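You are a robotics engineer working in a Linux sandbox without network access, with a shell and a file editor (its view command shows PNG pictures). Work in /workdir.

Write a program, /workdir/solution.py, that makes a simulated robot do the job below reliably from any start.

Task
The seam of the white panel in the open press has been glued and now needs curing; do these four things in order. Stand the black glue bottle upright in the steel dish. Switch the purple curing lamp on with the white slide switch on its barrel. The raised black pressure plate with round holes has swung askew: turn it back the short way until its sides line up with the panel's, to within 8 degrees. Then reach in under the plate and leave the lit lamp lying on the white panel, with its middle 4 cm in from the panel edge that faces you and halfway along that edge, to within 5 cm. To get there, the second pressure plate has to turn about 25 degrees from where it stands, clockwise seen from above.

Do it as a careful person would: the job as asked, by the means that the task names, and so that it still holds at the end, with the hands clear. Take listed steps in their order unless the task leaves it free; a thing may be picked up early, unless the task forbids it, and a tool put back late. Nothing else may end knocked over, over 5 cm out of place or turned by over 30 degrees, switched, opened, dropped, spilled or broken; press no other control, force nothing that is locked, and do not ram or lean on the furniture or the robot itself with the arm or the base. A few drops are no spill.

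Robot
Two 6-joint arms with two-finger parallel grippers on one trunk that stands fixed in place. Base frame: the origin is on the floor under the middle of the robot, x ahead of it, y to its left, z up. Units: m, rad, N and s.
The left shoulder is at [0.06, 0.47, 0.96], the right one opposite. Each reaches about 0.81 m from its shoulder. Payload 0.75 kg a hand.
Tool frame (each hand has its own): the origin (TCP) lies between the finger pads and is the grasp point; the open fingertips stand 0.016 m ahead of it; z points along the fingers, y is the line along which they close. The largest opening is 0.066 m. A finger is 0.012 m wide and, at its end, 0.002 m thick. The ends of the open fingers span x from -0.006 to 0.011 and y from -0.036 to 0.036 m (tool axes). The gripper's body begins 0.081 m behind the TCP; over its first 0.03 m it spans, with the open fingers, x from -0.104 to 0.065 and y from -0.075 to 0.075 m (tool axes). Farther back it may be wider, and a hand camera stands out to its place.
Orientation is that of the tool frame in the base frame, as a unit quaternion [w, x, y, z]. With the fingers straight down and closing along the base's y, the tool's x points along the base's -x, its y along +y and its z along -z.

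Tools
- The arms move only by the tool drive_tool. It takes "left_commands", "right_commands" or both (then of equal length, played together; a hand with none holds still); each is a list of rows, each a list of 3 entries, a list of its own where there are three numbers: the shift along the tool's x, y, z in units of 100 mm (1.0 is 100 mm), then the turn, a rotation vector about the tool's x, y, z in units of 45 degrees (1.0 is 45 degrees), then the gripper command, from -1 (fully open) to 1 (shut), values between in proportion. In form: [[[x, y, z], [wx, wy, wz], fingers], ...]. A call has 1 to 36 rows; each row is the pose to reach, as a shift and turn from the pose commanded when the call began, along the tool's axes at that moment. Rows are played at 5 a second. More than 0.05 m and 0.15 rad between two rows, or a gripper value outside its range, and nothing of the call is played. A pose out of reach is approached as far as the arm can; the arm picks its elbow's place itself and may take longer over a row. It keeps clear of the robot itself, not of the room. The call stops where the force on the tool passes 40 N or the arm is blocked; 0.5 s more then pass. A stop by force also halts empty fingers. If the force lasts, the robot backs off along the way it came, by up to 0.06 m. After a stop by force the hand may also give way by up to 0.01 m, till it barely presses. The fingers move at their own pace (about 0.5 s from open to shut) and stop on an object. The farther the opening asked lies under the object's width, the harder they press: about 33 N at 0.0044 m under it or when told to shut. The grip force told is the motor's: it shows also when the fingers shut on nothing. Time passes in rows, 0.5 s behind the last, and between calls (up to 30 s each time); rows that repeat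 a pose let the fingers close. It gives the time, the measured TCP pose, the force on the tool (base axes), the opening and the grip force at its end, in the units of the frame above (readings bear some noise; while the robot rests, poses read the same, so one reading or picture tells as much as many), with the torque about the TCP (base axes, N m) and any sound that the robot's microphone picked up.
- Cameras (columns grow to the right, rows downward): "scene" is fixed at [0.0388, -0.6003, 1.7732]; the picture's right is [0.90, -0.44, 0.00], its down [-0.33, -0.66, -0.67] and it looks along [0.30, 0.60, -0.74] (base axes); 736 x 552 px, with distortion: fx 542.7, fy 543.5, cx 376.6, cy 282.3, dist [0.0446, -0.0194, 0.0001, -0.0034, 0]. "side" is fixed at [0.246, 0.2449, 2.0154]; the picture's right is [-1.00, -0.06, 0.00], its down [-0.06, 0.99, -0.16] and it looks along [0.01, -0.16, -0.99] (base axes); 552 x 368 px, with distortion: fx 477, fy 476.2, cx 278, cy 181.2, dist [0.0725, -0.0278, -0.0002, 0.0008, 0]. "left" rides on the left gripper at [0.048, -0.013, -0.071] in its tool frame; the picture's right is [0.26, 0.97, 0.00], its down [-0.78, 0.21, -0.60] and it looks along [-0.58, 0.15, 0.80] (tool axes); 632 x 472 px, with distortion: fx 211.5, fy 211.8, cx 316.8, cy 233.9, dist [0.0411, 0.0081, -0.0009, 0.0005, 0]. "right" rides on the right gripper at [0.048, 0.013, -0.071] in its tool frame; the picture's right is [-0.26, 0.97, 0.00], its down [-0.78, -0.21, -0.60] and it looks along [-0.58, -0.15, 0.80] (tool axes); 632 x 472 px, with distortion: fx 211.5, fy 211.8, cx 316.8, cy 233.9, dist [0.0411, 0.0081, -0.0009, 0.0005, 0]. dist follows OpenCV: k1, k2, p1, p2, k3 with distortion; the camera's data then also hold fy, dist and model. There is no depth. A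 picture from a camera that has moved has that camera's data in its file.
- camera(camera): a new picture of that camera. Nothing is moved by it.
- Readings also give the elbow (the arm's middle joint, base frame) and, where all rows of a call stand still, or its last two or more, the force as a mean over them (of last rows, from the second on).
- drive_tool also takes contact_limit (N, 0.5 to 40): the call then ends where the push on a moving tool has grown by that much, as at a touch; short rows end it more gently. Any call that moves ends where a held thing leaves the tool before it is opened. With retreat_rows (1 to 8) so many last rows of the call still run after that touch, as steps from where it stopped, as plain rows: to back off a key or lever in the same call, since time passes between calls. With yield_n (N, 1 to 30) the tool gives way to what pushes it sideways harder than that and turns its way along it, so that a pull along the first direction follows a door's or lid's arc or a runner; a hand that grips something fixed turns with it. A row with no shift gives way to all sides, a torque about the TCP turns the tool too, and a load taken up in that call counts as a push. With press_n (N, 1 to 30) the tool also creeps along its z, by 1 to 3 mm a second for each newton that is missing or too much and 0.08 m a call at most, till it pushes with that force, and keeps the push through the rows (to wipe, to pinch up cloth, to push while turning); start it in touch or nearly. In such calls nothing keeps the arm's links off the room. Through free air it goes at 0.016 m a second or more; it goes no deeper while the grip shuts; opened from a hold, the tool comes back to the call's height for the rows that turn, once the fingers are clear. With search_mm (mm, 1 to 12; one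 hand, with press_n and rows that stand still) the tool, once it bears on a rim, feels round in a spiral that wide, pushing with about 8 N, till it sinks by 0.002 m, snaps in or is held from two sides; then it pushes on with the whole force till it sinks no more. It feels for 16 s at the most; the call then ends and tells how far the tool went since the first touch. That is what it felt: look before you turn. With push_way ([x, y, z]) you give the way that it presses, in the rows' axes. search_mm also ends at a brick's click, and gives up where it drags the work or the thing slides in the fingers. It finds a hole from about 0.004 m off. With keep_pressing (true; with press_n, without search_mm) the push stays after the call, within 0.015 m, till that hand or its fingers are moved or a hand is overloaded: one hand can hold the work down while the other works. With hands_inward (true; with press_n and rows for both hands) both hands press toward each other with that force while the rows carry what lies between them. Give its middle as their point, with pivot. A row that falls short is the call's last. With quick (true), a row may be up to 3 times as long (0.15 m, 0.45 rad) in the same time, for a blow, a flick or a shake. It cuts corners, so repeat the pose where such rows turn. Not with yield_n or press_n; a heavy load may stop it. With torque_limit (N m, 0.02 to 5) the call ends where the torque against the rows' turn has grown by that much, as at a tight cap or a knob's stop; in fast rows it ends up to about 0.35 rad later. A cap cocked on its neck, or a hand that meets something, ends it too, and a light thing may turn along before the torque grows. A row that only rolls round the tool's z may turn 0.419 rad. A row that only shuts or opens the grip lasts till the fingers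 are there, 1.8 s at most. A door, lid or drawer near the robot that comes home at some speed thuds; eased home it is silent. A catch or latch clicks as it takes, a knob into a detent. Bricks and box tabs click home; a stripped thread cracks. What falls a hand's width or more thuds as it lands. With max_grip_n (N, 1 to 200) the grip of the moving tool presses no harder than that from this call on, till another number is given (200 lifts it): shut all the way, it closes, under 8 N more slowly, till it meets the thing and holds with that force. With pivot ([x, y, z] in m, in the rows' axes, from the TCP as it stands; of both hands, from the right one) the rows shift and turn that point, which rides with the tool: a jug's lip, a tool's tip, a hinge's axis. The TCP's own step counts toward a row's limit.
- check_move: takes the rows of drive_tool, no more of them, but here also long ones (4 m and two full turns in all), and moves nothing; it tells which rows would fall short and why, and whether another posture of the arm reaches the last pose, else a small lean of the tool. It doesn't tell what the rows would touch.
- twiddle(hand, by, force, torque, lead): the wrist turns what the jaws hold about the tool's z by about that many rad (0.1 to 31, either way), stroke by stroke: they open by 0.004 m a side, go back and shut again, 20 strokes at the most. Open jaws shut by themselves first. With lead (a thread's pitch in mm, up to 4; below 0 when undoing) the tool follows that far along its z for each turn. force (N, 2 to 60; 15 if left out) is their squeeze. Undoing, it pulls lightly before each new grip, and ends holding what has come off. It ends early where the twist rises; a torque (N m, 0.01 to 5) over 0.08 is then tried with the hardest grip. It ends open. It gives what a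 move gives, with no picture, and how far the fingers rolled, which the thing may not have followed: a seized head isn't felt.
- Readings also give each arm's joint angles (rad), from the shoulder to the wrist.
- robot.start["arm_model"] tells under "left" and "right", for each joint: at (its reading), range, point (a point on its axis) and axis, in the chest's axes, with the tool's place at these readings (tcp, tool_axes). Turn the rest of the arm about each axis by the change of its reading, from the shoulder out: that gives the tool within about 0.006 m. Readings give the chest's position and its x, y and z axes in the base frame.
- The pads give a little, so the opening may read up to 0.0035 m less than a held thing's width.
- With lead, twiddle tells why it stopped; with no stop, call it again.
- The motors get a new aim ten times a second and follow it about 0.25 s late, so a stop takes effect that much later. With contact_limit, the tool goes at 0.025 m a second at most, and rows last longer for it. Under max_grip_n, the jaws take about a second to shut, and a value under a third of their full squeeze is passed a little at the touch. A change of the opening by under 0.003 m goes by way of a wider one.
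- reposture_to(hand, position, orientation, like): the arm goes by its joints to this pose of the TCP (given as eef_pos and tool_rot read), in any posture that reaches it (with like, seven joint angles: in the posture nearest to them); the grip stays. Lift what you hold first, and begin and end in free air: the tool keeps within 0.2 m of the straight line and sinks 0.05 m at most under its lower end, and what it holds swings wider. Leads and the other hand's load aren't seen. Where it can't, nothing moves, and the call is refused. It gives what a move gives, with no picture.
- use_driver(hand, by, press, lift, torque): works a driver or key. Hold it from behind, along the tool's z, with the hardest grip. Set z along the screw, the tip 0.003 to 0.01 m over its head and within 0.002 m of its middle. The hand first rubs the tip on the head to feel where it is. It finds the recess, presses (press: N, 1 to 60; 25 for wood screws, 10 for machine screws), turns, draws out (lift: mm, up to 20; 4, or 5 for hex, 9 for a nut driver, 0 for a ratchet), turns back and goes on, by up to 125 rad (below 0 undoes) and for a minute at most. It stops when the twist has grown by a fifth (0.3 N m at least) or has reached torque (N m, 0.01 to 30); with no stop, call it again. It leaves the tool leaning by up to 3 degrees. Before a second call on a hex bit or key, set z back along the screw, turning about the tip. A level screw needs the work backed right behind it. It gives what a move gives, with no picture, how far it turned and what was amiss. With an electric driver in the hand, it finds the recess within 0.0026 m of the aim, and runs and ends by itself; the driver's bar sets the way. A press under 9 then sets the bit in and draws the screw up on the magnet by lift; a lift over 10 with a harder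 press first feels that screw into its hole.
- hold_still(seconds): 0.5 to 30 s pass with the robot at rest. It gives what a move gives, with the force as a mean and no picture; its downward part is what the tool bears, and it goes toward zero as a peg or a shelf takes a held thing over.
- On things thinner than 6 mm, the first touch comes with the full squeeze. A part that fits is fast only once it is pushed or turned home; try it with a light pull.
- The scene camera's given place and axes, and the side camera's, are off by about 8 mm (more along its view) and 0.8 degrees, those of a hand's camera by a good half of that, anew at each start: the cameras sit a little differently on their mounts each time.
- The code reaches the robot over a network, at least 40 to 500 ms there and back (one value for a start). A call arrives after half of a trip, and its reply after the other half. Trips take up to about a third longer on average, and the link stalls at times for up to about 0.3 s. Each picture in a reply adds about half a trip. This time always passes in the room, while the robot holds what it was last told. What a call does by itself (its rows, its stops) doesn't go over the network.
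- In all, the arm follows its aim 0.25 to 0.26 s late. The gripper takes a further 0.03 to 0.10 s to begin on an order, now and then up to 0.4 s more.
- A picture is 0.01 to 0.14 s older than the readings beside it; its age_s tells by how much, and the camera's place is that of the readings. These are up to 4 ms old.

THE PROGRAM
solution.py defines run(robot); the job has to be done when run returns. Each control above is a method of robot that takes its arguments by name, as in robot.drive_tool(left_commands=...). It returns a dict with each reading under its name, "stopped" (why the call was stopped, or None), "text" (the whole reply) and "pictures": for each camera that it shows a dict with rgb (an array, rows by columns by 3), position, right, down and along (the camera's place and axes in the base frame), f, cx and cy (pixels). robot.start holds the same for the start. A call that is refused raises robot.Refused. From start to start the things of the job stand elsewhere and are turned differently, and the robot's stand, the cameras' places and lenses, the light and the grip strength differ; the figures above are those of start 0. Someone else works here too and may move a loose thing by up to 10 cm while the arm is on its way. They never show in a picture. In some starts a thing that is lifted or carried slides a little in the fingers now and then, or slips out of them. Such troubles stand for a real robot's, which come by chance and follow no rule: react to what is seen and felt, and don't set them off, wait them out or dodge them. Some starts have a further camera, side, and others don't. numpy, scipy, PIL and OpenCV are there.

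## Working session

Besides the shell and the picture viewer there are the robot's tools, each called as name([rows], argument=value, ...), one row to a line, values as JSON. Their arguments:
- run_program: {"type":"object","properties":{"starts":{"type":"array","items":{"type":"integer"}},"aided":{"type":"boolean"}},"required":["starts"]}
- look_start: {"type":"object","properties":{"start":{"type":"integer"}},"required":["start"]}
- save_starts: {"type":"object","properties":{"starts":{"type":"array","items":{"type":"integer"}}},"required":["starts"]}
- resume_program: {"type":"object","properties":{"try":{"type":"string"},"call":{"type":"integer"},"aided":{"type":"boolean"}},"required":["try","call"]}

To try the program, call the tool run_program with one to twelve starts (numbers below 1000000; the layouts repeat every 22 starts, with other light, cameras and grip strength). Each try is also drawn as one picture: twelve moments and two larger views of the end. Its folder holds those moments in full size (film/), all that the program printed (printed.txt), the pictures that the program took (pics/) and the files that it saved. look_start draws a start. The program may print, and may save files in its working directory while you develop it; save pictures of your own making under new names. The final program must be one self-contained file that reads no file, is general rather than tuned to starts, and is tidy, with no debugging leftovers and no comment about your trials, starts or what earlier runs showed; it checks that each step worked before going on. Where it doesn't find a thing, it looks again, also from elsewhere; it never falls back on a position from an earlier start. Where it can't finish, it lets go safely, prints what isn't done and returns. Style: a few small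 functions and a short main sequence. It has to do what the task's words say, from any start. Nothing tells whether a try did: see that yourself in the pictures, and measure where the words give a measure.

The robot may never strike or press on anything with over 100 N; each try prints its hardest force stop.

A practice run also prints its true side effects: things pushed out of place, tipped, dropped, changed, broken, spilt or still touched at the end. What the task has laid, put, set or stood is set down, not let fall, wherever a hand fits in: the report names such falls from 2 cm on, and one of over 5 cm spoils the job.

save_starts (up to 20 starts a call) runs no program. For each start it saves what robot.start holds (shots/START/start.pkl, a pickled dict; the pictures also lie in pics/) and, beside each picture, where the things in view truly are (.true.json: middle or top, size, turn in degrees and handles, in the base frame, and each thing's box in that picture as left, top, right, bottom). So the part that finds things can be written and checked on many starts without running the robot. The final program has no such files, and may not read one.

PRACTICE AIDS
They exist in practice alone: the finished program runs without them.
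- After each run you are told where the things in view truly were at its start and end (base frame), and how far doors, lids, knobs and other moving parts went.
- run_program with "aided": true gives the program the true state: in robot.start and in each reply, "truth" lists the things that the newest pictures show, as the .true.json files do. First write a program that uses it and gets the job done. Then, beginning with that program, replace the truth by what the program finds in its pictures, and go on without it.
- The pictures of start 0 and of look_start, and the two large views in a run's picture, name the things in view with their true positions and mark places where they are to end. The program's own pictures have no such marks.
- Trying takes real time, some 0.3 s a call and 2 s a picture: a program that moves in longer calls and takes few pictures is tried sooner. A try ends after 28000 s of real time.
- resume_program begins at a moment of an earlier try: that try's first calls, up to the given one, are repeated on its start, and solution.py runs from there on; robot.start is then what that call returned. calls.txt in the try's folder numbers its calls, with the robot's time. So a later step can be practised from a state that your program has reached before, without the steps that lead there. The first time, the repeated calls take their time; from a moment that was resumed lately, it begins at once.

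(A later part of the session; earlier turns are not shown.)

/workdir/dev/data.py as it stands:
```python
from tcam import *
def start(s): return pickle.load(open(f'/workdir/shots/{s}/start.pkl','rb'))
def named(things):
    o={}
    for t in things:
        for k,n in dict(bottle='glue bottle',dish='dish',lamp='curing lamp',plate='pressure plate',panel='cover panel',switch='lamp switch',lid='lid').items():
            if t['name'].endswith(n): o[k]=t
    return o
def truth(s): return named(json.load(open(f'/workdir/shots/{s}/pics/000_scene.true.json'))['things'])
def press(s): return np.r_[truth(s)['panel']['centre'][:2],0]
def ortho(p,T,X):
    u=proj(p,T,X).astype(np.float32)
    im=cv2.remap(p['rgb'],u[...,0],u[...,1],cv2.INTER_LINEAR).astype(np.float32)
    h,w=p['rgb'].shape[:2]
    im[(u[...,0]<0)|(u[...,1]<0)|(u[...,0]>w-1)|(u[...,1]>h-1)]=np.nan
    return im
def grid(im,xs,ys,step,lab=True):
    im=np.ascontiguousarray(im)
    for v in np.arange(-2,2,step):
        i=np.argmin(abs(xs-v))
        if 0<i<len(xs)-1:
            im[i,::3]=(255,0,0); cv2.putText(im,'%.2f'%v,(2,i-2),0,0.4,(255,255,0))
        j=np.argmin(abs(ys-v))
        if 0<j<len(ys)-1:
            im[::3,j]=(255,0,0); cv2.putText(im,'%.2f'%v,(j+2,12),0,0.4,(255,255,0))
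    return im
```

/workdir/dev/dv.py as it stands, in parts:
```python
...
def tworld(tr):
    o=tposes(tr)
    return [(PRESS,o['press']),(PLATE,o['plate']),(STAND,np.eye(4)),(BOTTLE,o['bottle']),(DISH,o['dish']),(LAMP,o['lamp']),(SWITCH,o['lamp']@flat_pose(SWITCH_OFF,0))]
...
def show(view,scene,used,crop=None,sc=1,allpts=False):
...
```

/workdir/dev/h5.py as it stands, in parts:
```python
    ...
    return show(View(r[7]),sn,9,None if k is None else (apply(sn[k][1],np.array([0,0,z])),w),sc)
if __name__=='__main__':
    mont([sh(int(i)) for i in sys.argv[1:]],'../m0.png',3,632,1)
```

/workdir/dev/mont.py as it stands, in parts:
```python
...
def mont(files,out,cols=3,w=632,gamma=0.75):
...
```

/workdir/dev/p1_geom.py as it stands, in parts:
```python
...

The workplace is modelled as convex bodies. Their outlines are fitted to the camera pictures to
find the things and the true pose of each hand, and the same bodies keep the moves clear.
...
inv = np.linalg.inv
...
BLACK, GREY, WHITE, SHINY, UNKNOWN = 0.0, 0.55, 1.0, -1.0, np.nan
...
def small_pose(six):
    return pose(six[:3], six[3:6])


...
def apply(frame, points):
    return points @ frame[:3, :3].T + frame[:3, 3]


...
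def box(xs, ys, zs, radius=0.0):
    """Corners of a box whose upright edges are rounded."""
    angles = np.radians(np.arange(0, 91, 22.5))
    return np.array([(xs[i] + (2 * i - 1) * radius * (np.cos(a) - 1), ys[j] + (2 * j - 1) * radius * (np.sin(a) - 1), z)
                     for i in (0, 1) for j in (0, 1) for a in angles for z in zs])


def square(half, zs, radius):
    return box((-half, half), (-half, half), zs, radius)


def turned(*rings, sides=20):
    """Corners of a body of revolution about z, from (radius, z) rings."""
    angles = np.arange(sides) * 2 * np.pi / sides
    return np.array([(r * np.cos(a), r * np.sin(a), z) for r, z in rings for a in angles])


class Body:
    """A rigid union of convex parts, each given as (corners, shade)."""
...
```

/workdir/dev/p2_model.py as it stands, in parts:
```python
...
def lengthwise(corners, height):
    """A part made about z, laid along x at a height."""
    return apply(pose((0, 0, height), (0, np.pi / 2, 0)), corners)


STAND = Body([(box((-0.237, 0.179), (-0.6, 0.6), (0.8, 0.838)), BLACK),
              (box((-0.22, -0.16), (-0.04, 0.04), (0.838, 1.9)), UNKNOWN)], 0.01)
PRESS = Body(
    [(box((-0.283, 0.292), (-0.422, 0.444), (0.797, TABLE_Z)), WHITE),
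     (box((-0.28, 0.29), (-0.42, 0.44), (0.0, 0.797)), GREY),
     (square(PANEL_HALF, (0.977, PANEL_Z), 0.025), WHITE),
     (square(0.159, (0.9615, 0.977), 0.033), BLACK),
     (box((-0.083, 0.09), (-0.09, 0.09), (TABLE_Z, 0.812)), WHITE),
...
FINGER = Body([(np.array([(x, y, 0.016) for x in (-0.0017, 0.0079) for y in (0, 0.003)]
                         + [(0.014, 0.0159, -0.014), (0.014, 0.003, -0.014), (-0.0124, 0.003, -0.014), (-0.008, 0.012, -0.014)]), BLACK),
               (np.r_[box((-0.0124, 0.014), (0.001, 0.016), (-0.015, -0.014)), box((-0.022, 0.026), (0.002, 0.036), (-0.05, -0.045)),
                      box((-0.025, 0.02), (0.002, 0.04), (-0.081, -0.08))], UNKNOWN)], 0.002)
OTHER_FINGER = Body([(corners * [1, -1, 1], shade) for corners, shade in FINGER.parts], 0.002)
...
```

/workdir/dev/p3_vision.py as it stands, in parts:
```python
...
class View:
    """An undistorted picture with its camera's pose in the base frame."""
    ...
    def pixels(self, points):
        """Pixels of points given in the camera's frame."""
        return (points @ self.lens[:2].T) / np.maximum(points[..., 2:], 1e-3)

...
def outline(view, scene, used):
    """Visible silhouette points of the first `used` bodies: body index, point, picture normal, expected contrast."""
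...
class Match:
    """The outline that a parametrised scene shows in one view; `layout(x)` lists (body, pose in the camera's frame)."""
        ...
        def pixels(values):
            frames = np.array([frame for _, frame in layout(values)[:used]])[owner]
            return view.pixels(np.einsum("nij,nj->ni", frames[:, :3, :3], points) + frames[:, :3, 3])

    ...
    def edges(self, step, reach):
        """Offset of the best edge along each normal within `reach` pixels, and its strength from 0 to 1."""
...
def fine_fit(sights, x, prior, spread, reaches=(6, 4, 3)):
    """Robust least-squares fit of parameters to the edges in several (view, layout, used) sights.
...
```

View /workdir/m0.png

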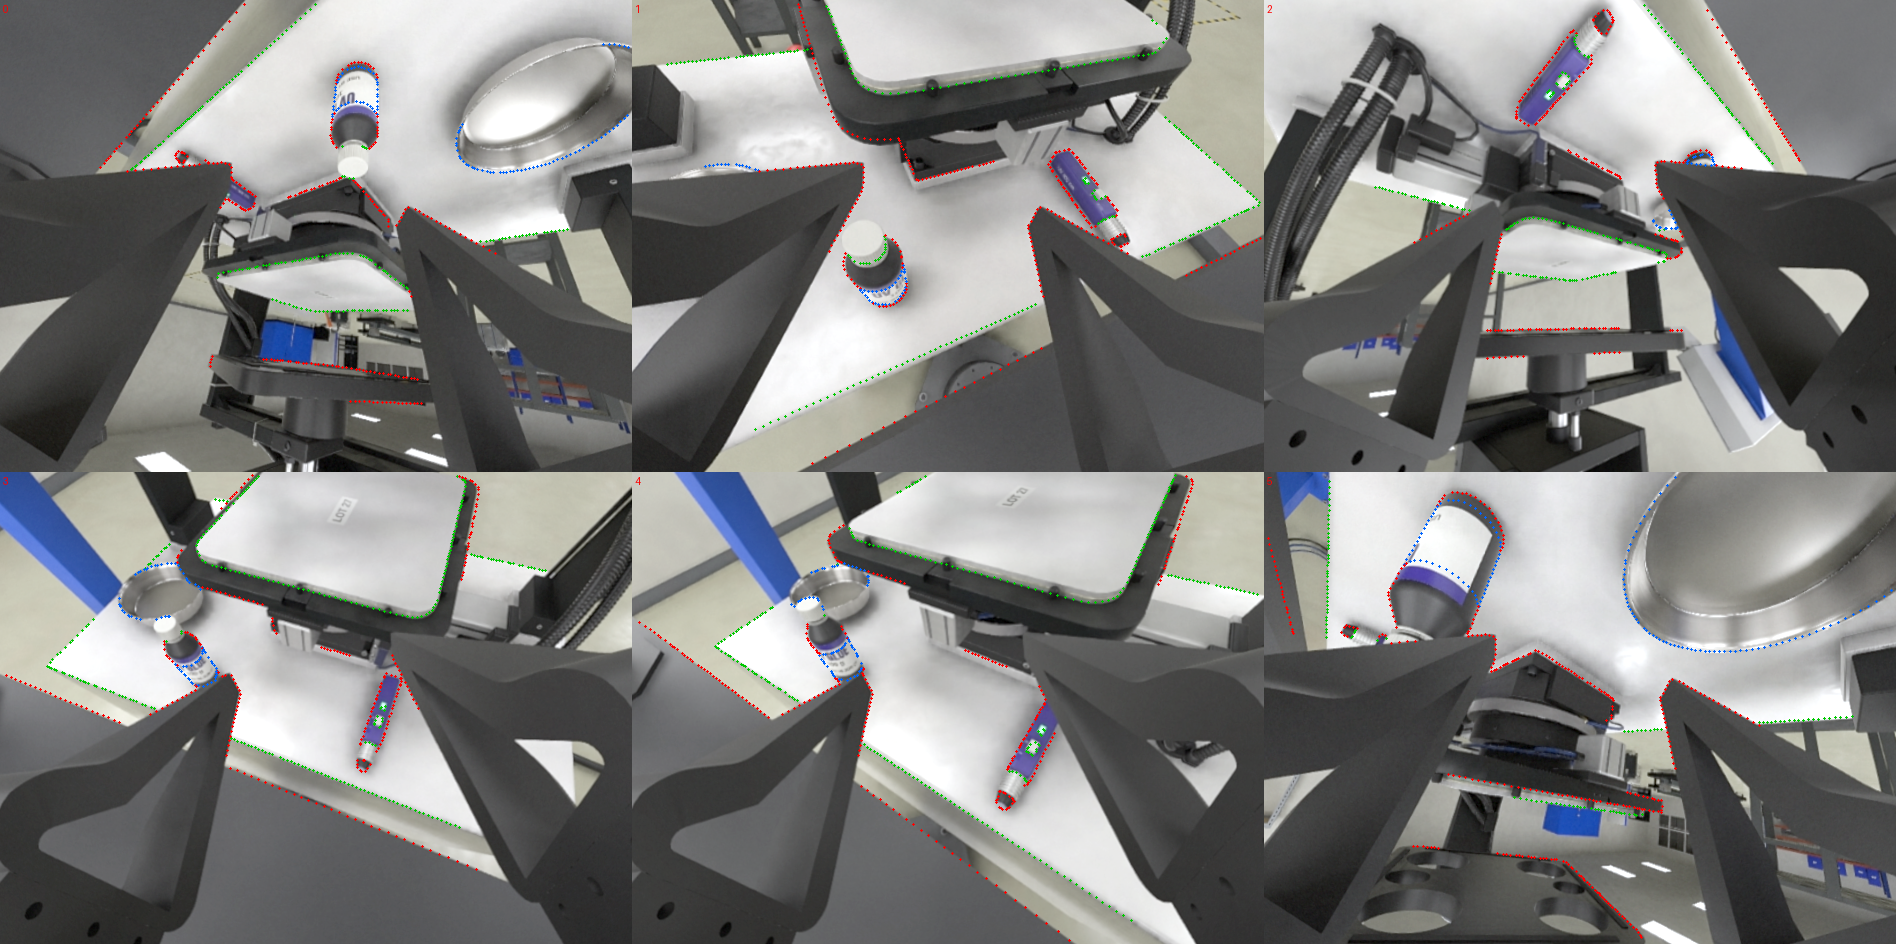

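```bash
cd /workdir/dev; cat > ba2.py <<'E'
from dv import *
import scipy.spatial.distance as sd
m0=dict(tx0=-.283,tx1=.292,ty0=-.422,ty1=.444,tz=.797,sx0=-.237,sx1=.179,sy=.6,sz=.838,sz0=.8,ph=.138,pr=.025,pz=.982,bh=.159,br=.033,bz0=.9615,bz1=.977,cx=-.08,cy0=-.082,cy1=.087,cz=.812,
 qh=.1414,qr=.024,qz0=1.098,qz1=1.118,gr=.023,gr0=.021,g1=.013,g2=.07,g3=.085,g4=.103,gn=.012,lr=.014,lz0=.11,lz1=.126,dr=.074,dz=.042,
 a0=-.079,a1=.041,aw=.012,ah=.026,ac=.003,nr=.011,n1=.067,tr0=.009,tr1=.006,t1=.079,e0=-.022,e1=-.014,ew=.003,s0=.002,s1=.014,sw=.0045,st=.032,s2=.001)
def parts(m):
    g=type('M',(),m)
    P=list(PRESS.parts)
    P[0]=(box((g.tx0,g.tx1),(g.ty0,g.ty1),(g.tz,.8)),WHITE)
    P[1]=(box((-.275,.28),(-.41,.43),(0,.79)),GREY)
    P[2]=(square(g.ph,(g.pz,.986),g.pr),WHITE);P[3]=(square(g.bh,(g.bz0,g.bz1),g.br),BLACK)
    P[4]=(box((-.083,.09),(-.09,.09),(.8,.806)),WHITE)
    P[5]=(box((g.cx,.085),(g.cy0,g.cy1),(g.cz,.85)),BLACK)
    c=g.ac
    barrel=np.array([(x,s*y,z) for x in(g.a0,g.a1) for s in(-1,1) for y,z in((g.aw-c,0),(g.aw,c),(g.aw,g.ah-c),(g.aw-c,g.ah))])
    return [P,[(square(g.qh,(g.qz0,g.qz1),g.qr),BLACK)],[(box((g.sx0,g.sx1),(-g.sy,g.sy),(g.sz0,g.sz)),BLACK),STAND.parts[1]],
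     [(turned((g.gr0,0),(g.gr,.003),(g.gr,g.g1)),BLACK),(turned((g.gr,g.g1),(g.gr,g.g2)),SHINY),(turned((g.gr,g.g2),(g.gr,g.g3),(g.gn,g.g4)),BLACK),(turned((.0115,g.g4),(.0115,g.lz0)),UNKNOWN),(turned((g.lr,g.lz0),(g.lr,g.lz1)),WHITE)],
     [(turned((g.dr,g.dz-.001),(g.dr,g.dz),sides=40),SHINY),(turned((.05,0),(.066,.036),sides=40),UNKNOWN)],
     [(barrel,BLACK),(lengthwise(turned((g.nr,g.a1),(g.nr,g.n1)),.013),.8),(lengthwise(turned((g.tr0,g.n1),(g.tr1,g.t1)),.013),BLACK),(box((g.e0,g.e1),(-g.ew,g.ew),(g.ah,g.ah+.0005)),WHITE)],
     [(np.r_[box((g.s0-.008,g.s1-.008),(-g.sw,g.sw),(g.ah,g.ah+.001)),box((g.s0-.008+g.s2,g.s1-.008-g.s2),(-g.sw+g.s2,g.sw-g.s2),(g.st-.001,g.st))],WHITE)]]
SP=[.006,.006,.01,.004,.004,.002,.002]
def bodies(m):
    Ps=parts(m);Bs=[Body(p,s) for p,s in zip(Ps,SP)]
    dP=[parts({**m,k:m[k]+1e-5}) for k in m];Js=[]
    for bi,b in enumerate(Bs):
        J=np.zeros((len(b.points),3,len(m)),np.float32)
        for pi,(K,sh) in enumerate(b.parts):
            if np.isnan(sh): continue
            dK=np.stack([(d[bi][pi][0]-K)/1e-5 for d in dP],-1)
            for n in np.flatnonzero(b.part==pi):
                r=K-b.points[n];t=r@b.tangents[n];on=np.linalg.norm(r-t[:,None]*b.tangents[n],axis=1)<1e-6
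                i=np.argmax(np.where(on&(t<0),t,-9));j=np.argmin(np.where(on&(t>0),t,9));w=-t[i]/(t[j]-t[i])
                J[n]=dK[i]*(1-w)+dK[j]*w
        Js.append(J)
    return Bs,Js
from scipy.spatial import cKDTree
def load():
    V=[]
    for r in pickle.load(open('h4.pkl','rb')):
        v=View(r[7]);v.rgb=None;V.append([v,r[8][:7],[(FINGER,r[8][7]),(OTHER_FINGER,r[8][8])],np.zeros(6),np.diag([.02]*3+[.05]*3)**2])
    M,CT=pickle.load(open('ba.pkl','rb'))
    for (s,c),T in CT.items():
        v=View(start(s)['pictures'][c]);v.rgb=None;V.append([v,[inv(T)@f for b,f in tworld(truth(s))],[],np.zeros(6),np.diag([.008]*3+[.008]*3)**2])
    return V
if __name__=='__main__':
  V=load();m=dict(m0);mv0=np.array(list(m0.values()))
  for r in (5,4,4,3,3,3,2,2):
    Bs,Js=bodies(m);trees=[cKDTree(b.points) for b in Bs];mv=np.array(list(m.values()))
    H=np.eye(len(m))/.002**2;g=(mv0-mv)/.006**2;fr=[]
    for e in V:
        v,Fs,fg,x,S=e
        lay=lambda x:[(b,small_pose(x)@f) for b,f in zip(Bs,Fs)]+fg
        x,C,n,f=fine_fit([(v,lay,7)],x,np.zeros(6),S,(r,));e[3]=x;fr.append(f)
        mt=Match(v,lay,7,x);sn=lay(x);ow,P,N,_=outline(v,sn,7);Jm=np.zeros((len(P),len(m)))
        for i in range(7):
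            k=ow==i
            if not k.any(): continue
            Pc=apply(sn[i][1],P[k]);D=np.stack([((v.pixels(Pc+1e-5*sn[i][1][:3,a])-v.pixels(Pc))*N[k]).sum(1)/1e-5 for a in range(3)],1)
            Jm[k]=np.einsum('na,nam->nm',D,Js[i][trees[i].query(P[k])[1]])
        off,st=mt.edges(np.zeros(6),r);W=st/(1+(3*off/r)**2)**2/(.6*r)**2;Jc=mt.across
        A=Jc.T@(W[:,None]*Jc)+inv(S);B=Jm.T@(W[:,None]*Jc)
        H+=Jm.T@(W[:,None]*Jm)-B@np.linalg.solve(A,B.T);g+=Jm.T@(W*off)-B@np.linalg.solve(A,Jc.T@(W*off)-inv(S)@x)
    m=dict(zip(m,mv+1.4*np.linalg.solve(H,g)));m['ac']=max(m['ac'],.0005);m['s2']=max(m['s2'],.0002);print(np.mean(fr[:-80]).round(3),np.mean(fr[-80:]).round(3))
  print({k:round(float(v),4) for k,v in m.items()})
  pickle.dump((m,[[small_pose(e[3])@f for f in e[1]] for e in V]),open('ba2.pkl','wb'))
E
time python3 ba2.py
cat > h6.py <<'E'
from ba2 import *
m,FS=pickle.load(open('ba2.pkl','rb'));Bs,_=bodies(m);res=pickle.load(open('h4.pkl','rb'))
def sh(i,k=None,sc=1,w=240,z=.0):
    r=res[i];sn=list(zip(Bs+[FINGER,OTHER_FINGER],FS[i]+r[8][7:]))
    return show(View(r[7]),sn,9,None if k is None else (apply(sn[k][1],np.array([0,0,z])),w),sc)
mont([sh(31,3,2,z=.07),sh(30,3,3,z=.07),sh(39,5,2,z=.02),sh(37,5,3,z=.02),sh(23,5,3,z=.02),sh(4,4,2,z=.02),sh(23,0,1.2,z=.9),sh(9,0,1.2,z=.9)],'../m0.png',4,480,1)
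E
python3 h6.py
```

```text
0.624 0.727
0.693 0.754
0.717 0.764
0.69 0.739
0.702 0.735
0.717 0.735
0.639 0.678
0.644 0.677
{'tx0': -0.2841, 'tx1': 0.2937, 'ty0': -0.4217, 'ty1': 0.4431, 'tz': 0.7947, 'sx0': -0.2399, 'sx1': 0.1768, 'sy': 0.6024, 'sz': 0.8364, 'sz0': 0.772, 'ph': 0.1383, 'pr': 0.0224, 'pz': 0.9779, 'bh': 0.1587, 'br': 0.0289, 'bz0': 0.9594, 'bz1': 0.9764, 'cx': -0.0832, 'cy0': -0.082, 'cy1': 0.0912, 'cz': 0.8184, 'qh': 0.1411, 'qr': 0.0196, 'qz0': 1.0973, 'qz1': 1.1174, 'gr': 0.0224, 'gr0': 0.0179, 'g1': 0.0173, 'g2': 0.0714, 'g3': 0.0851, 'g4': 0.1031, 'gn': 0.0121, 'lr': 0.014, 'lz0': 0.1058, 'lz1': 0.1269, 'dr': 0.0736, 'dz': 0.0435, 'a0': -0.0763, 'a1': 0.0398, 'aw': 0.0125, 'ah': 0.0263, 'ac': 0.0032, 'nr': 0.0091, 'n1': 0.0674, 'tr0': 0.0102, 'tr1': 0.0078, 't1': 0.0772, 'e0': -0.0253, 'e1': -0.0145, 'ew': 0.0035, 's0': 0.0018, 's1': 0.0143, 'sw': 0.0044, 'st': 0.0332, 's2': 0.0002}
real	0m52.200s
user	1m37.410s
sys	0m0.443s
```

View /workdir/m0.png

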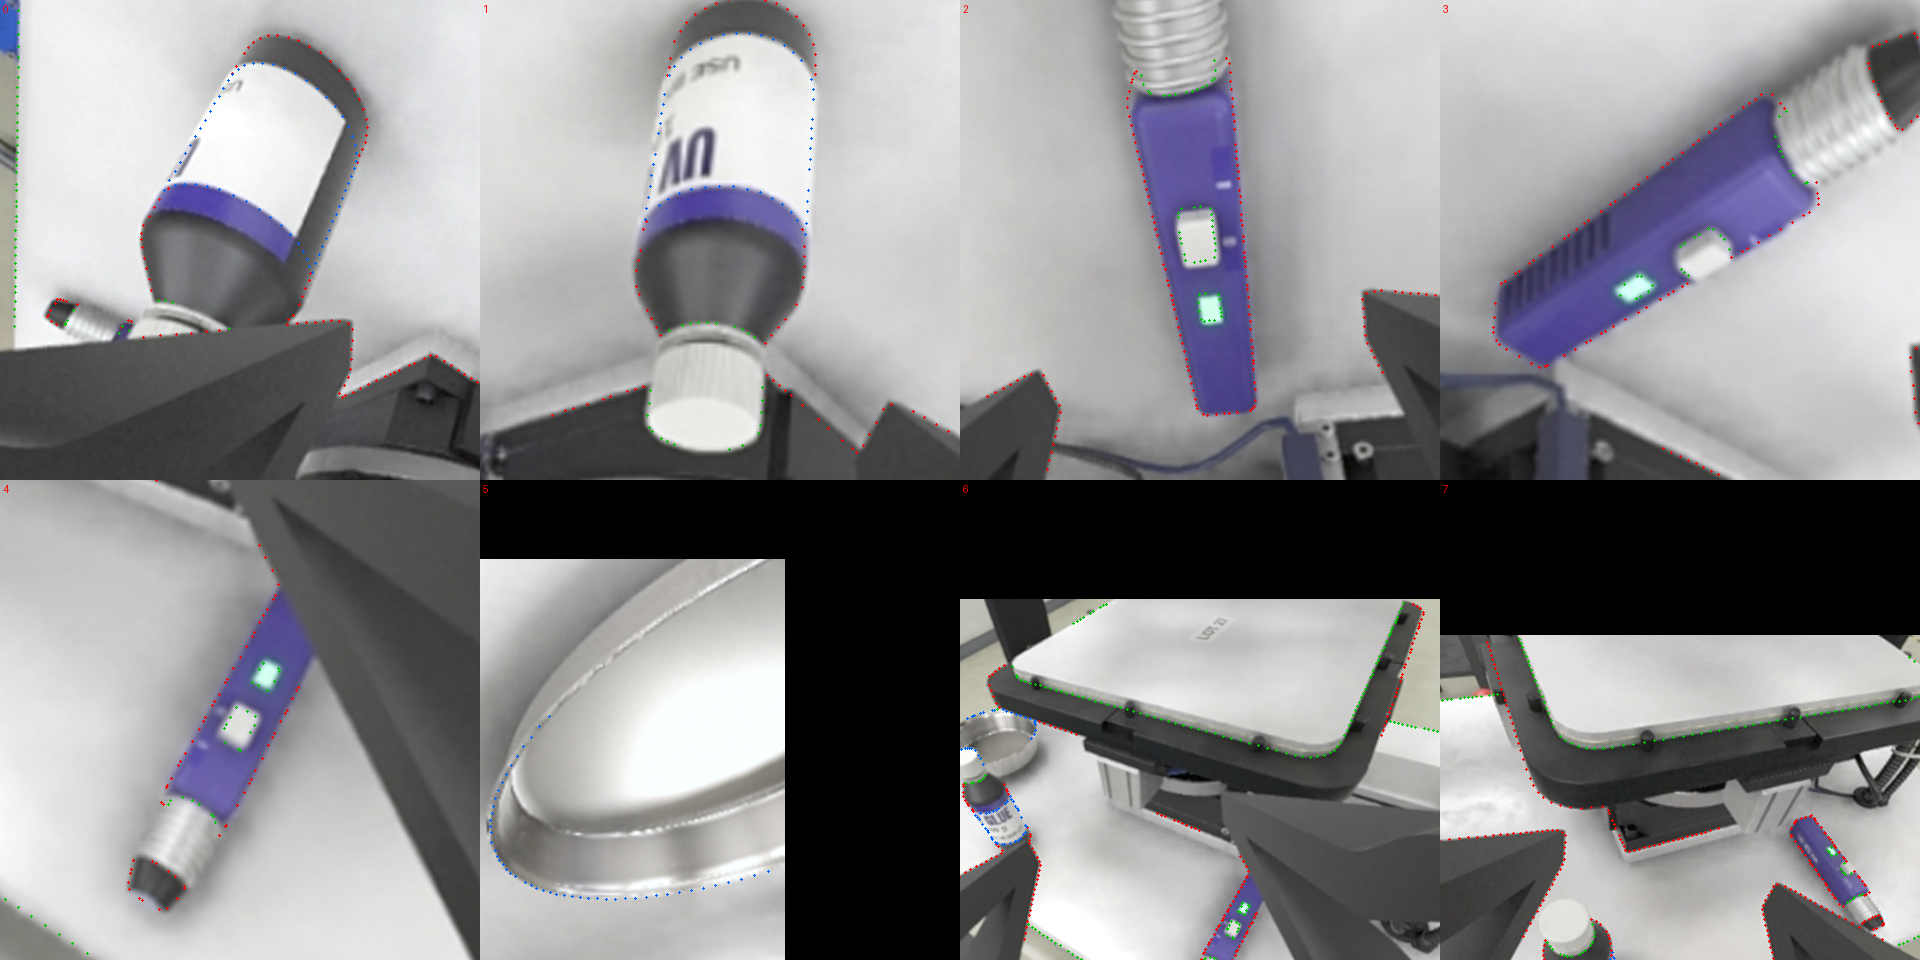

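```bash
cd /workdir; ls; ls dev; cat dev/p1_geom.py
```

```text
dev
m0.png
m1.png
pics
runs
shots
solution.py
start0
tab.py
ba.pkl
ba.py
ba2.pkl
ba2.py
bx.py
data.py
dv.py
efit.py
f1.py
f2.py
fing.pkl
h1.pkl
h1.py
h2.pkl
h2.py
h3.py
h4.pkl
h4.py
h5.py
h6.py
kin.py
kin0.py
kin1.py
mfit.py
mont.py
o1.py
o2.py
p1_geom.py
p2_model.py
p3_vision.py
tcam.py
tri.py
vis.py
"""Put the glue bottle in the dish, light the lamp, square the plate, lay the lamp on the panel.

The workplace is modelled as convex bodies. Their outlines are fitted to the camera pictures to
find the things and the true pose of each hand, and the same bodies keep the moves clear.
"""
import itertools

import cv2
import numpy as np
from scipy.spatial import ConvexHull
from scipy.spatial.transform import Rotation

# ---------------------------------------------------------------- geometry

inv = np.linalg.inv
UP = np.array([0.0, 0.0, 1.0])
BLACK, GREY, WHITE, SHINY, UNKNOWN = 0.0, 0.55, 1.0, -1.0, np.nan


def pose(shift=(0, 0, 0), turn=(0, 0, 0)):
    """A 4x4 pose from a shift and a rotation vector."""
    result = np.eye(4)
    result[:3, :3] = cv2.Rodrigues(np.array(turn, float))[0]
    result[:3, 3] = shift
    return result


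def small_pose(six):
    return pose(six[:3], six[3:6])


def pose_vector(frame):
    return np.r_[frame[:3, 3], Rotation.from_matrix(frame[:3, :3]).as_rotvec()]


def flat_pose(x, y, z=0.0, yaw=0.0):
    return pose((x, y, z), (0, 0, yaw))


def yaw_of(frame):
    return np.arctan2(frame[1, 0], frame[0, 0])


def apply(frame, points):
    return points @ frame[:3, :3].T + frame[:3, 3]


def unit(vectors):
    return vectors / (np.linalg.norm(vectors, axis=-1, keepdims=True) + 1e-12)


def slopes(function, x):
    """The value of a vector function and its numerical Jacobian."""
    value = function(x)
    return value, np.stack([function(x + step) - value for step in 1e-5 * np.eye(len(x))], -1) / 1e-5


def box(xs, ys, zs, radius=0.0):
    """Corners of a box whose upright edges are rounded."""
    angles = np.radians(np.arange(0, 91, 22.5))
    return np.array([(xs[i] + (2 * i - 1) * radius * (np.cos(a) - 1), ys[j] + (2 * j - 1) * radius * (np.sin(a) - 1), z)
                     for i in (0, 1) for j in (0, 1) for a in angles for z in zs])


def square(half, zs, radius):
    return box((-half, half), (-half, half), zs, radius)


def turned(*rings, sides=20):
    """Corners of a body of revolution about z, from (radius, z) rings."""
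    angles = np.arange(sides) * 2 * np.pi / sides
    return np.array([(r * np.cos(a), r * np.sin(a), z) for r, z in rings for a in angles])


class Body:
    """A rigid union of convex parts, each given as (corners, shade)."""

    def __init__(self, parts, spacing=0.004):
        self.parts, self.shades = parts, np.array([shade for _, shade in parts])
        self.bounds = [(corners.min(0), corners.max(0)) for corners, _ in parts]
        self.planes, edges = [], []
        for index, (corners, _) in enumerate(parts):
            hull = ConvexHull(corners)
            self.planes.append(np.unique(hull.equations.round(5), axis=0))
            for face, side in np.argwhere(hull.neighbors > np.arange(hull.nsimplex)[:, None]):
                normals = hull.equations[[face, hull.neighbors[face, side]], :3]
                a, b = corners[np.delete(hull.simplices[face], side)]
                count = int(np.ceil(np.linalg.norm(b - a) / spacing))
                if normals[0] @ normals[1] < 0.9999:
                    edges += [np.r_[a + (b - a) * (k + 0.5) / count, unit(b - a), normals.ravel(), index]
                              for k in range(count)]
        self.points, self.tangents, self.normals_a, self.normals_b, part = np.split(np.array(edges), [3, 6, 9, 12], 1)
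        self.part = part[:, 0].astype(int)

    def cast(self, eye, rays):
        """Depth along each ray to the first part hit, and that part's index."""
        depths = []
        for planes in self.planes:
            facing = planes[:, :3] @ rays.T
            reach = -(planes @ np.r_[eye, 1])[:, None] / (facing + 1e-12)
            enter, leave = np.where(facing < 0, reach, 0).max(0), np.where(facing < 0, np.inf, reach).min(0)
            depths.append(np.where(enter < leave, enter, np.inf))
        return np.min(depths, 0), np.argmin(depths, 0)

    def distance(self, points, enough):
        """Distance of each point from the body (a lower bound, capped at `enough`)."""
        result = np.full(len(points), enough)
        x, y, z = points.T.copy()
        for planes, (low, high) in zip(self.planes, self.bounds):
            low, high = low - enough, high + enough
            near = np.flatnonzero((x > low[0]) & (x < high[0]) & (y > low[1]) & (y < high[1]) & (z > low[2]) & (z < high[2]))
            if len(near):
                result[near] = np.minimum(result[near], (planes[:, :3] @ points[near].T + planes[:, 3:]).max(0))
        return result
```

```bash
cd /workdir; cat dev/p2_model.py; cat dev/p3_vision.py
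```

```text
# ---------------------------------------------------------------- shapes of the workplace and the robot

TABLE_Z, PANEL_Z, PANEL_HALF, PLATE_HALF, PLATE_Z = 0.8, 0.986, 0.138, 0.1414, 1.108
SWITCH_OFF, SWITCH_TRAVEL, SWITCH_TOP = 0.008, 0.008, 0.033


def around(corners):
    """A part and its copies a quarter turn apart."""
    return [apply(flat_pose(0, 0, 0, k * np.pi / 2), corners) for k in range(4)]


def lengthwise(corners, height):
    """A part made about z, laid along x at a height."""
    return apply(pose((0, 0, height), (0, np.pi / 2, 0)), corners)


STAND = Body([(box((-0.237, 0.179), (-0.6, 0.6), (0.8, 0.838)), BLACK),
              (box((-0.22, -0.16), (-0.04, 0.04), (0.838, 1.9)), UNKNOWN)], 0.01)

PRESS = Body(
    [(box((-0.283, 0.292), (-0.422, 0.444), (0.797, TABLE_Z)), WHITE),
     (box((-0.28, 0.29), (-0.42, 0.44), (0.0, 0.797)), GREY),
     (square(PANEL_HALF, (0.977, PANEL_Z), 0.025), WHITE),
     (square(0.159, (0.9615, 0.977), 0.033), BLACK),
     (box((-0.083, 0.09), (-0.09, 0.09), (TABLE_Z, 0.812)), WHITE),
     (box((-0.08, 0.085), (-0.082, 0.087), (0.812, 0.85)), BLACK),
     (square(0.1, (0.86, 0.9615), 0.1), UNKNOWN),
     (box((-0.1, -0.06), (-0.1, -0.06), (0.81, 0.9)), UNKNOWN),
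     (box((-0.045, 0.06), (-0.33, -0.085), (0.81, 0.895)), UNKNOWN),
     (np.r_[box((-0.105, -0.06), (-0.315, -0.255), (0.8, 0.9)), box((-0.06, -0.02), (-0.345, -0.29), (0.94, 0.98))], UNKNOWN),
     (np.r_[box((-0.06, -0.02), (-0.345, -0.29), (0.94, 0.98)), box((0.08, 0.12), (-0.4, -0.32), (1.0, 1.12))], UNKNOWN),
     (box((0.08, 0.2), (0.365, 0.43), (0.8, 1.2)), UNKNOWN),
     (box((0.08, 0.2), (-0.42, -0.35), (0.8, 1.2)), UNKNOWN),
     (box((0.065, 0.22), (-0.43, 0.48), (1.19, 1.24)), UNKNOWN),
     (square(0.05, (1.118, 1.245), 0.05), UNKNOWN),
     (box((-0.085, 0.2), (-0.09, 0.115), (1.24, 1.8)), UNKNOWN),
     (box((-0.1, -0.015), (0.505, 0.605), (0.0, 1.3)), UNKNOWN),
     (np.array([(x, y, z) for x, z in ((-0.1, 1.325), (-0.035, 1.36), (0.1, 1.11), (0.0, 1.11)) for y in (0.405, 0.73)]), UNKNOWN)]
    + [(corners, UNKNOWN) for corners in around(box((-0.158, -0.112), (-0.023, 0.023), (0.895, 0.95)))]
    + [(corners, UNKNOWN) for corners in around(box((-0.161, -0.11), (-0.036, 0.036), (0.946, 0.9615)))], 0.006)

PLATE = Body([(square(PLATE_HALF, (PLATE_Z - 0.01, PLATE_Z + 0.01), 0.024), BLACK)], 0.006)

BOTTLE = Body([(turned((0.021, 0), (0.023, 0.003), (0.023, 0.011)), BLACK),
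               (turned((0.023, 0.011), (0.023, 0.066)), SHINY),
               (turned((0.023, 0.066), (0.023, 0.085), (0.012, 0.103)), BLACK),
               (turned((0.0115, 0.103), (0.0115, 0.11)), UNKNOWN),
               (turned((0.014, 0.11), (0.014, 0.126)), WHITE)])

DISH = Body([(turned((0.074, 0.041), (0.074, 0.042), sides=40), SHINY),
             (turned((0.06, 0), (0.072, 0.04), sides=40), UNKNOWN)])

LAMP = Body([(box((-0.079, 0.041), (-0.013, 0.013), (0, 0.026)), BLACK),
             (lengthwise(turned((0.011, 0.041), (0.011, 0.067)), 0.013), 0.8),
             (lengthwise(turned((0.009, 0.067), (0.006, 0.079)), 0.013), BLACK),
             (box((-0.022, -0.014), (-0.003, 0.003), (0.026, 0.0265)), WHITE)], 0.002)
SWITCH = Body([(box((-0.006, 0.006), (-0.0045, 0.0045), (0.026, SWITCH_TOP)), WHITE)], 0.002)

FINGER = Body([(np.array([(x, y, 0.016) for x in (-0.0017, 0.0079) for y in (0, 0.003)]
                         + [(0.014, 0.0159, -0.014), (0.014, 0.003, -0.014), (-0.0124, 0.003, -0.014), (-0.008, 0.012, -0.014)]), BLACK),
               (np.r_[box((-0.0124, 0.014), (0.001, 0.016), (-0.015, -0.014)), box((-0.022, 0.026), (0.002, 0.036), (-0.05, -0.045)),
                      box((-0.025, 0.02), (0.002, 0.04), (-0.081, -0.08))], UNKNOWN)], 0.002)
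OTHER_FINGER = Body([(corners * [1, -1, 1], shade) for corners, shade in FINGER.parts], 0.002)

PALM = Body([(box((-0.034, 0.034), (-0.075, 0.075), (-0.106, -0.081), 0.015), UNKNOWN),
             (box((-0.028, 0.028), (-0.03, 0.03), (-0.22, -0.106)), UNKNOWN),
             (box((-0.104, -0.028), (-0.023, 0.023), (-0.135, -0.088)), UNKNOWN)], 0.014)
LENS = Body([(box((0.03, 0.065), (-0.028, 0.028), (-0.095, -0.063)), UNKNOWN)], 0.014)
FOREARM = Body([(box((-0.04, 0.32), (-0.03, 0.03), (-0.03, 0.03)), UNKNOWN)], 0.02)
UPPER_ARM = Body([(np.r_[box((-0.03, 0.03), (-0.03, 0.03), (-0.12, -0.11)), box((-0.02, 0.09), (-0.045, 0.045), (0.28, 0.33))], UNKNOWN)], 0.03)


# ---------------------------------------------------------------- vision


class View:
    """An undistorted picture with its camera's pose in the base frame."""

    def __init__(self, picture):
        lens = np.array([[picture["f"], 0, picture["cx"]], [0, picture.get("fy", picture["f"]), picture["cy"]], [0, 0, 1]])
        distortion = np.array(picture.get("dist", np.zeros(5)), float)
        self.size = picture["rgb"].shape[1::-1]
        self.lens = cv2.getOptimalNewCameraMatrix(lens, distortion, self.size, 0)[0]
        rgb = cv2.undistort(np.ascontiguousarray(picture["rgb"]), lens, distortion, None, self.lens).astype(np.float32)
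        self.rgb = rgb / np.percentile(rgb.reshape(-1, 3), 96, axis=0).astype(np.float32)
        self.grey = cv2.GaussianBlur(np.sqrt(self.rgb.mean(2)), (0, 0), 0.7)
        self.pose = np.eye(4)
        self.pose[:3] = np.c_[picture["right"], picture["down"], picture["along"], picture["position"]]
        self.gradients = {}

    def pixels(self, points):
        """Pixels of points given in the camera's frame."""
        return (points @ self.lens[:2].T) / np.maximum(points[..., 2:], 1e-3)

    def rays(self, pixels):
        return np.c_[pixels, np.ones(len(pixels))] @ inv(self.lens).T

    def shows(self, pixels, border=3):
        return ((pixels > border) & (pixels < np.subtract(self.size, border + 1))).all(-1)

    def gradient(self, blur):
        """Brightness gradient at a scale, its length saturating at 1."""
        if blur not in self.gradients:
            smooth = cv2.GaussianBlur(self.grey, (0, 0), blur)
            raw = np.dstack([cv2.Sobel(smooth, -1, 1, 0), cv2.Sobel(smooth, -1, 0, 1)]) * blur * 0.3
            self.gradients[blur] = raw / np.sqrt((raw ** 2).sum(2, keepdims=True) + 0.01)
        return self.gradients[blur]


def sample(image, pixels):
    """Image values at a two-dimensional array of pixels."""
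    return cv2.remap(image, pixels.astype(np.float32), None, cv2.INTER_LINEAR)


def first_hits(scene, rays):
    """Depth, shade and identity of what camera rays meet in a list of (body, pose in the camera's frame)."""
    depth, shade, label = np.full(len(rays), np.inf), np.full(len(rays), GREY), np.full(len(rays), -1)
    for index, (body, frame) in enumerate(scene):
        reach, part = body.cast(inv(frame)[:3, 3], rays @ frame[:3, :3])
        nearer = reach < depth
        depth[nearer], shade[nearer], label[nearer] = reach[nearer], body.shades[part[nearer]], 100 * index + part[nearer]
    return depth, shade, label


def outline(view, scene, used):
    """Visible silhouette points of the first `used` bodies: body index, point, picture normal, expected contrast."""
    found = []
    for index, (body, frame) in enumerate(scene[:used]):
        to_eye = inv(frame)[:3, 3] - body.points
        rim = (body.normals_a * to_eye).sum(1) * (body.normals_b * to_eye).sum(1) < 0
        points = apply(frame, body.points)
        pixels = view.pixels(points)
        keep = np.flatnonzero(rim & view.shows(pixels) & (points[:, 2] > 0.01) & ~np.isnan(body.shades[body.part]))
        keep = keep[np.unique(np.c_[pixels[keep] // 4, body.part[keep]], axis=0, return_index=True)[1]]
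        along, out = (view.pixels(points[keep] + 1e-4 * way[keep] @ frame[:3, :3].T) - pixels[keep]
                      for way in (body.tangents, body.normals_a + body.normals_b))
        normals = unit(along[:, ::-1] * [1, -1])
        normals *= np.sign((normals * out).sum(1))[:, None]
        found.append((np.full(len(keep), index), body.points[keep], normals, pixels[keep], points[keep, 2], 100 * index + body.part[keep]))
    owner, points, normals, pixels, depth, label = map(np.concatenate, zip(*found))
    _, inner, seen = first_hits(scene, view.rays(pixels - 0.3 * normals))
    behind, outer, _ = first_hits(scene, view.rays(pixels + 2 * normals))
    shiny = (inner == SHINY) | (outer == SHINY)
    keep = (seen == label) & (behind > depth - 0.02) & ~np.isnan(outer) & (shiny | (abs(outer - inner) > 0.3))
    return owner[keep], points[keep], normals[keep], np.where(shiny, 0, np.sign(outer - inner))[keep]


class Match:
    """The outline that a parametrised scene shows in one view; `layout(x)` lists (body, pose in the camera's frame)."""

    def __init__(self, view, layout, used, x):
        self.view = view
        owner, points, self.normals, self.contrast = outline(view, layout(x), used)

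        def pixels(values):
            frames = np.array([frame for _, frame in layout(values)[:used]])[owner]
            return view.pixels(np.einsum("nij,nj->ni", frames[:, :3, :3], points) + frames[:, :3, 3])

        self.pixels, self.motion = slopes(pixels, x)
        self.across = np.einsum("ni,nij->nj", self.normals, self.motion)

    def scores(self, steps, blur):
        """How well the outline lies on the picture's edges after each of many parameter steps."""
        some = slice(None, None, 1 + len(self.pixels) // 200)
        moved = self.pixels[some] + (steps @ self.motion[some].reshape(-1, steps.shape[1]).T).reshape(len(steps), -1, 2)
        rise = np.einsum("kni,ni->kn", sample(self.view.gradient(blur), moved), self.normals[some].astype(np.float32))
        return (np.where(self.contrast[some] == 0, rise, np.maximum(rise * self.contrast[some], 0)) ** 2).sum(1)

    def edges(self, step, reach):
        """Offset of the best edge along each normal within `reach` pixels, and its strength from 0 to 1."""
        offsets = np.arange(-reach - 1, reach + 1.1, 0.5)
        line = (self.pixels + self.motion @ step)[:, None] + offsets[:, None] * self.normals[:, None]
        sideways = self.normals[:, None, ::-1] * [1.5, -1.5]
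        profile = sum(sample(self.view.grey, line + k * sideways) for k in (-1, 0, 1)) / 3
        rise, offsets = profile[:, 4:] - profile[:, :-4], offsets[2:-2]
        rise = np.where(self.contrast[:, None] == 0, abs(rise), rise * self.contrast[:, None])
        best = np.argmax(rise * np.exp(-0.5 * (offsets / reach) ** 2), 1).clip(1, len(offsets) - 2)
        before, peak, after = (rise[np.arange(len(best)), best + k] for k in (-1, 0, 1))
        between = np.clip(0.5 * (before - after) / np.minimum(before - 2 * peak + after, -1e-6), -1, 1)
        strength = np.clip((peak - 0.015) / 0.04, 0, 1) * (peak >= np.maximum(before, after))
        return offsets[best] + 0.5 * between, strength


def rough_fit(match, spread):
    """Random search for the parameter step that lays the outline on the picture; gives step and score."""
    if len(match.pixels) < 8:
        return np.zeros(len(spread)), 0.0
    random, root = np.random.default_rng(0), np.linalg.cholesky(spread)
    tries = random.normal(size=(6000, len(spread))) * 1.2
    for blur, scatter in ((4, 0.3), (2.5, 0.15), (1.5, 0.07), (1.5, 0)):
        scores = match.scores(tries @ root.T, blur) - 0.5 * (tries ** 2).sum(1)
        best = tries[np.argsort(-scores)[:60]]
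        tries = np.vstack([best, np.repeat(best, 30, 0) + random.normal(size=(1800, len(spread))) * scatter])
    return root @ best[0], scores.max()


def fine_fit(sights, x, prior, spread, reaches=(6, 4, 3)):
    """Robust least-squares fit of parameters to the edges in several (view, layout, used) sights.

    Gives the parameters, their covariance, and the number and share of outline points found on an edge.
    """
    for reach in reaches:
        matches = [match for match in (Match(*sight, x) for sight in sights) if len(match.pixels)]
        if not matches:
            return x, spread, 0, 0.0
        step, across = np.zeros(len(x)), np.vstack([match.across for match in matches])
        for _ in range(3):
            offsets, strength = map(np.concatenate, zip(*(match.edges(step, reach) for match in matches)))
            weights = strength / (1 + (3 * offsets / reach) ** 2) ** 2 / (0.6 * reach) ** 2
            information = across.T @ (weights[:, None] * across) + inv(spread)
            step += np.linalg.solve(information, across.T @ (weights * offsets) + inv(spread) @ (prior - x - step))
        x = x + step
    found = strength * (abs(offsets) < 1.5)
    return x, inv(information), found.sum(), found.mean()
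```

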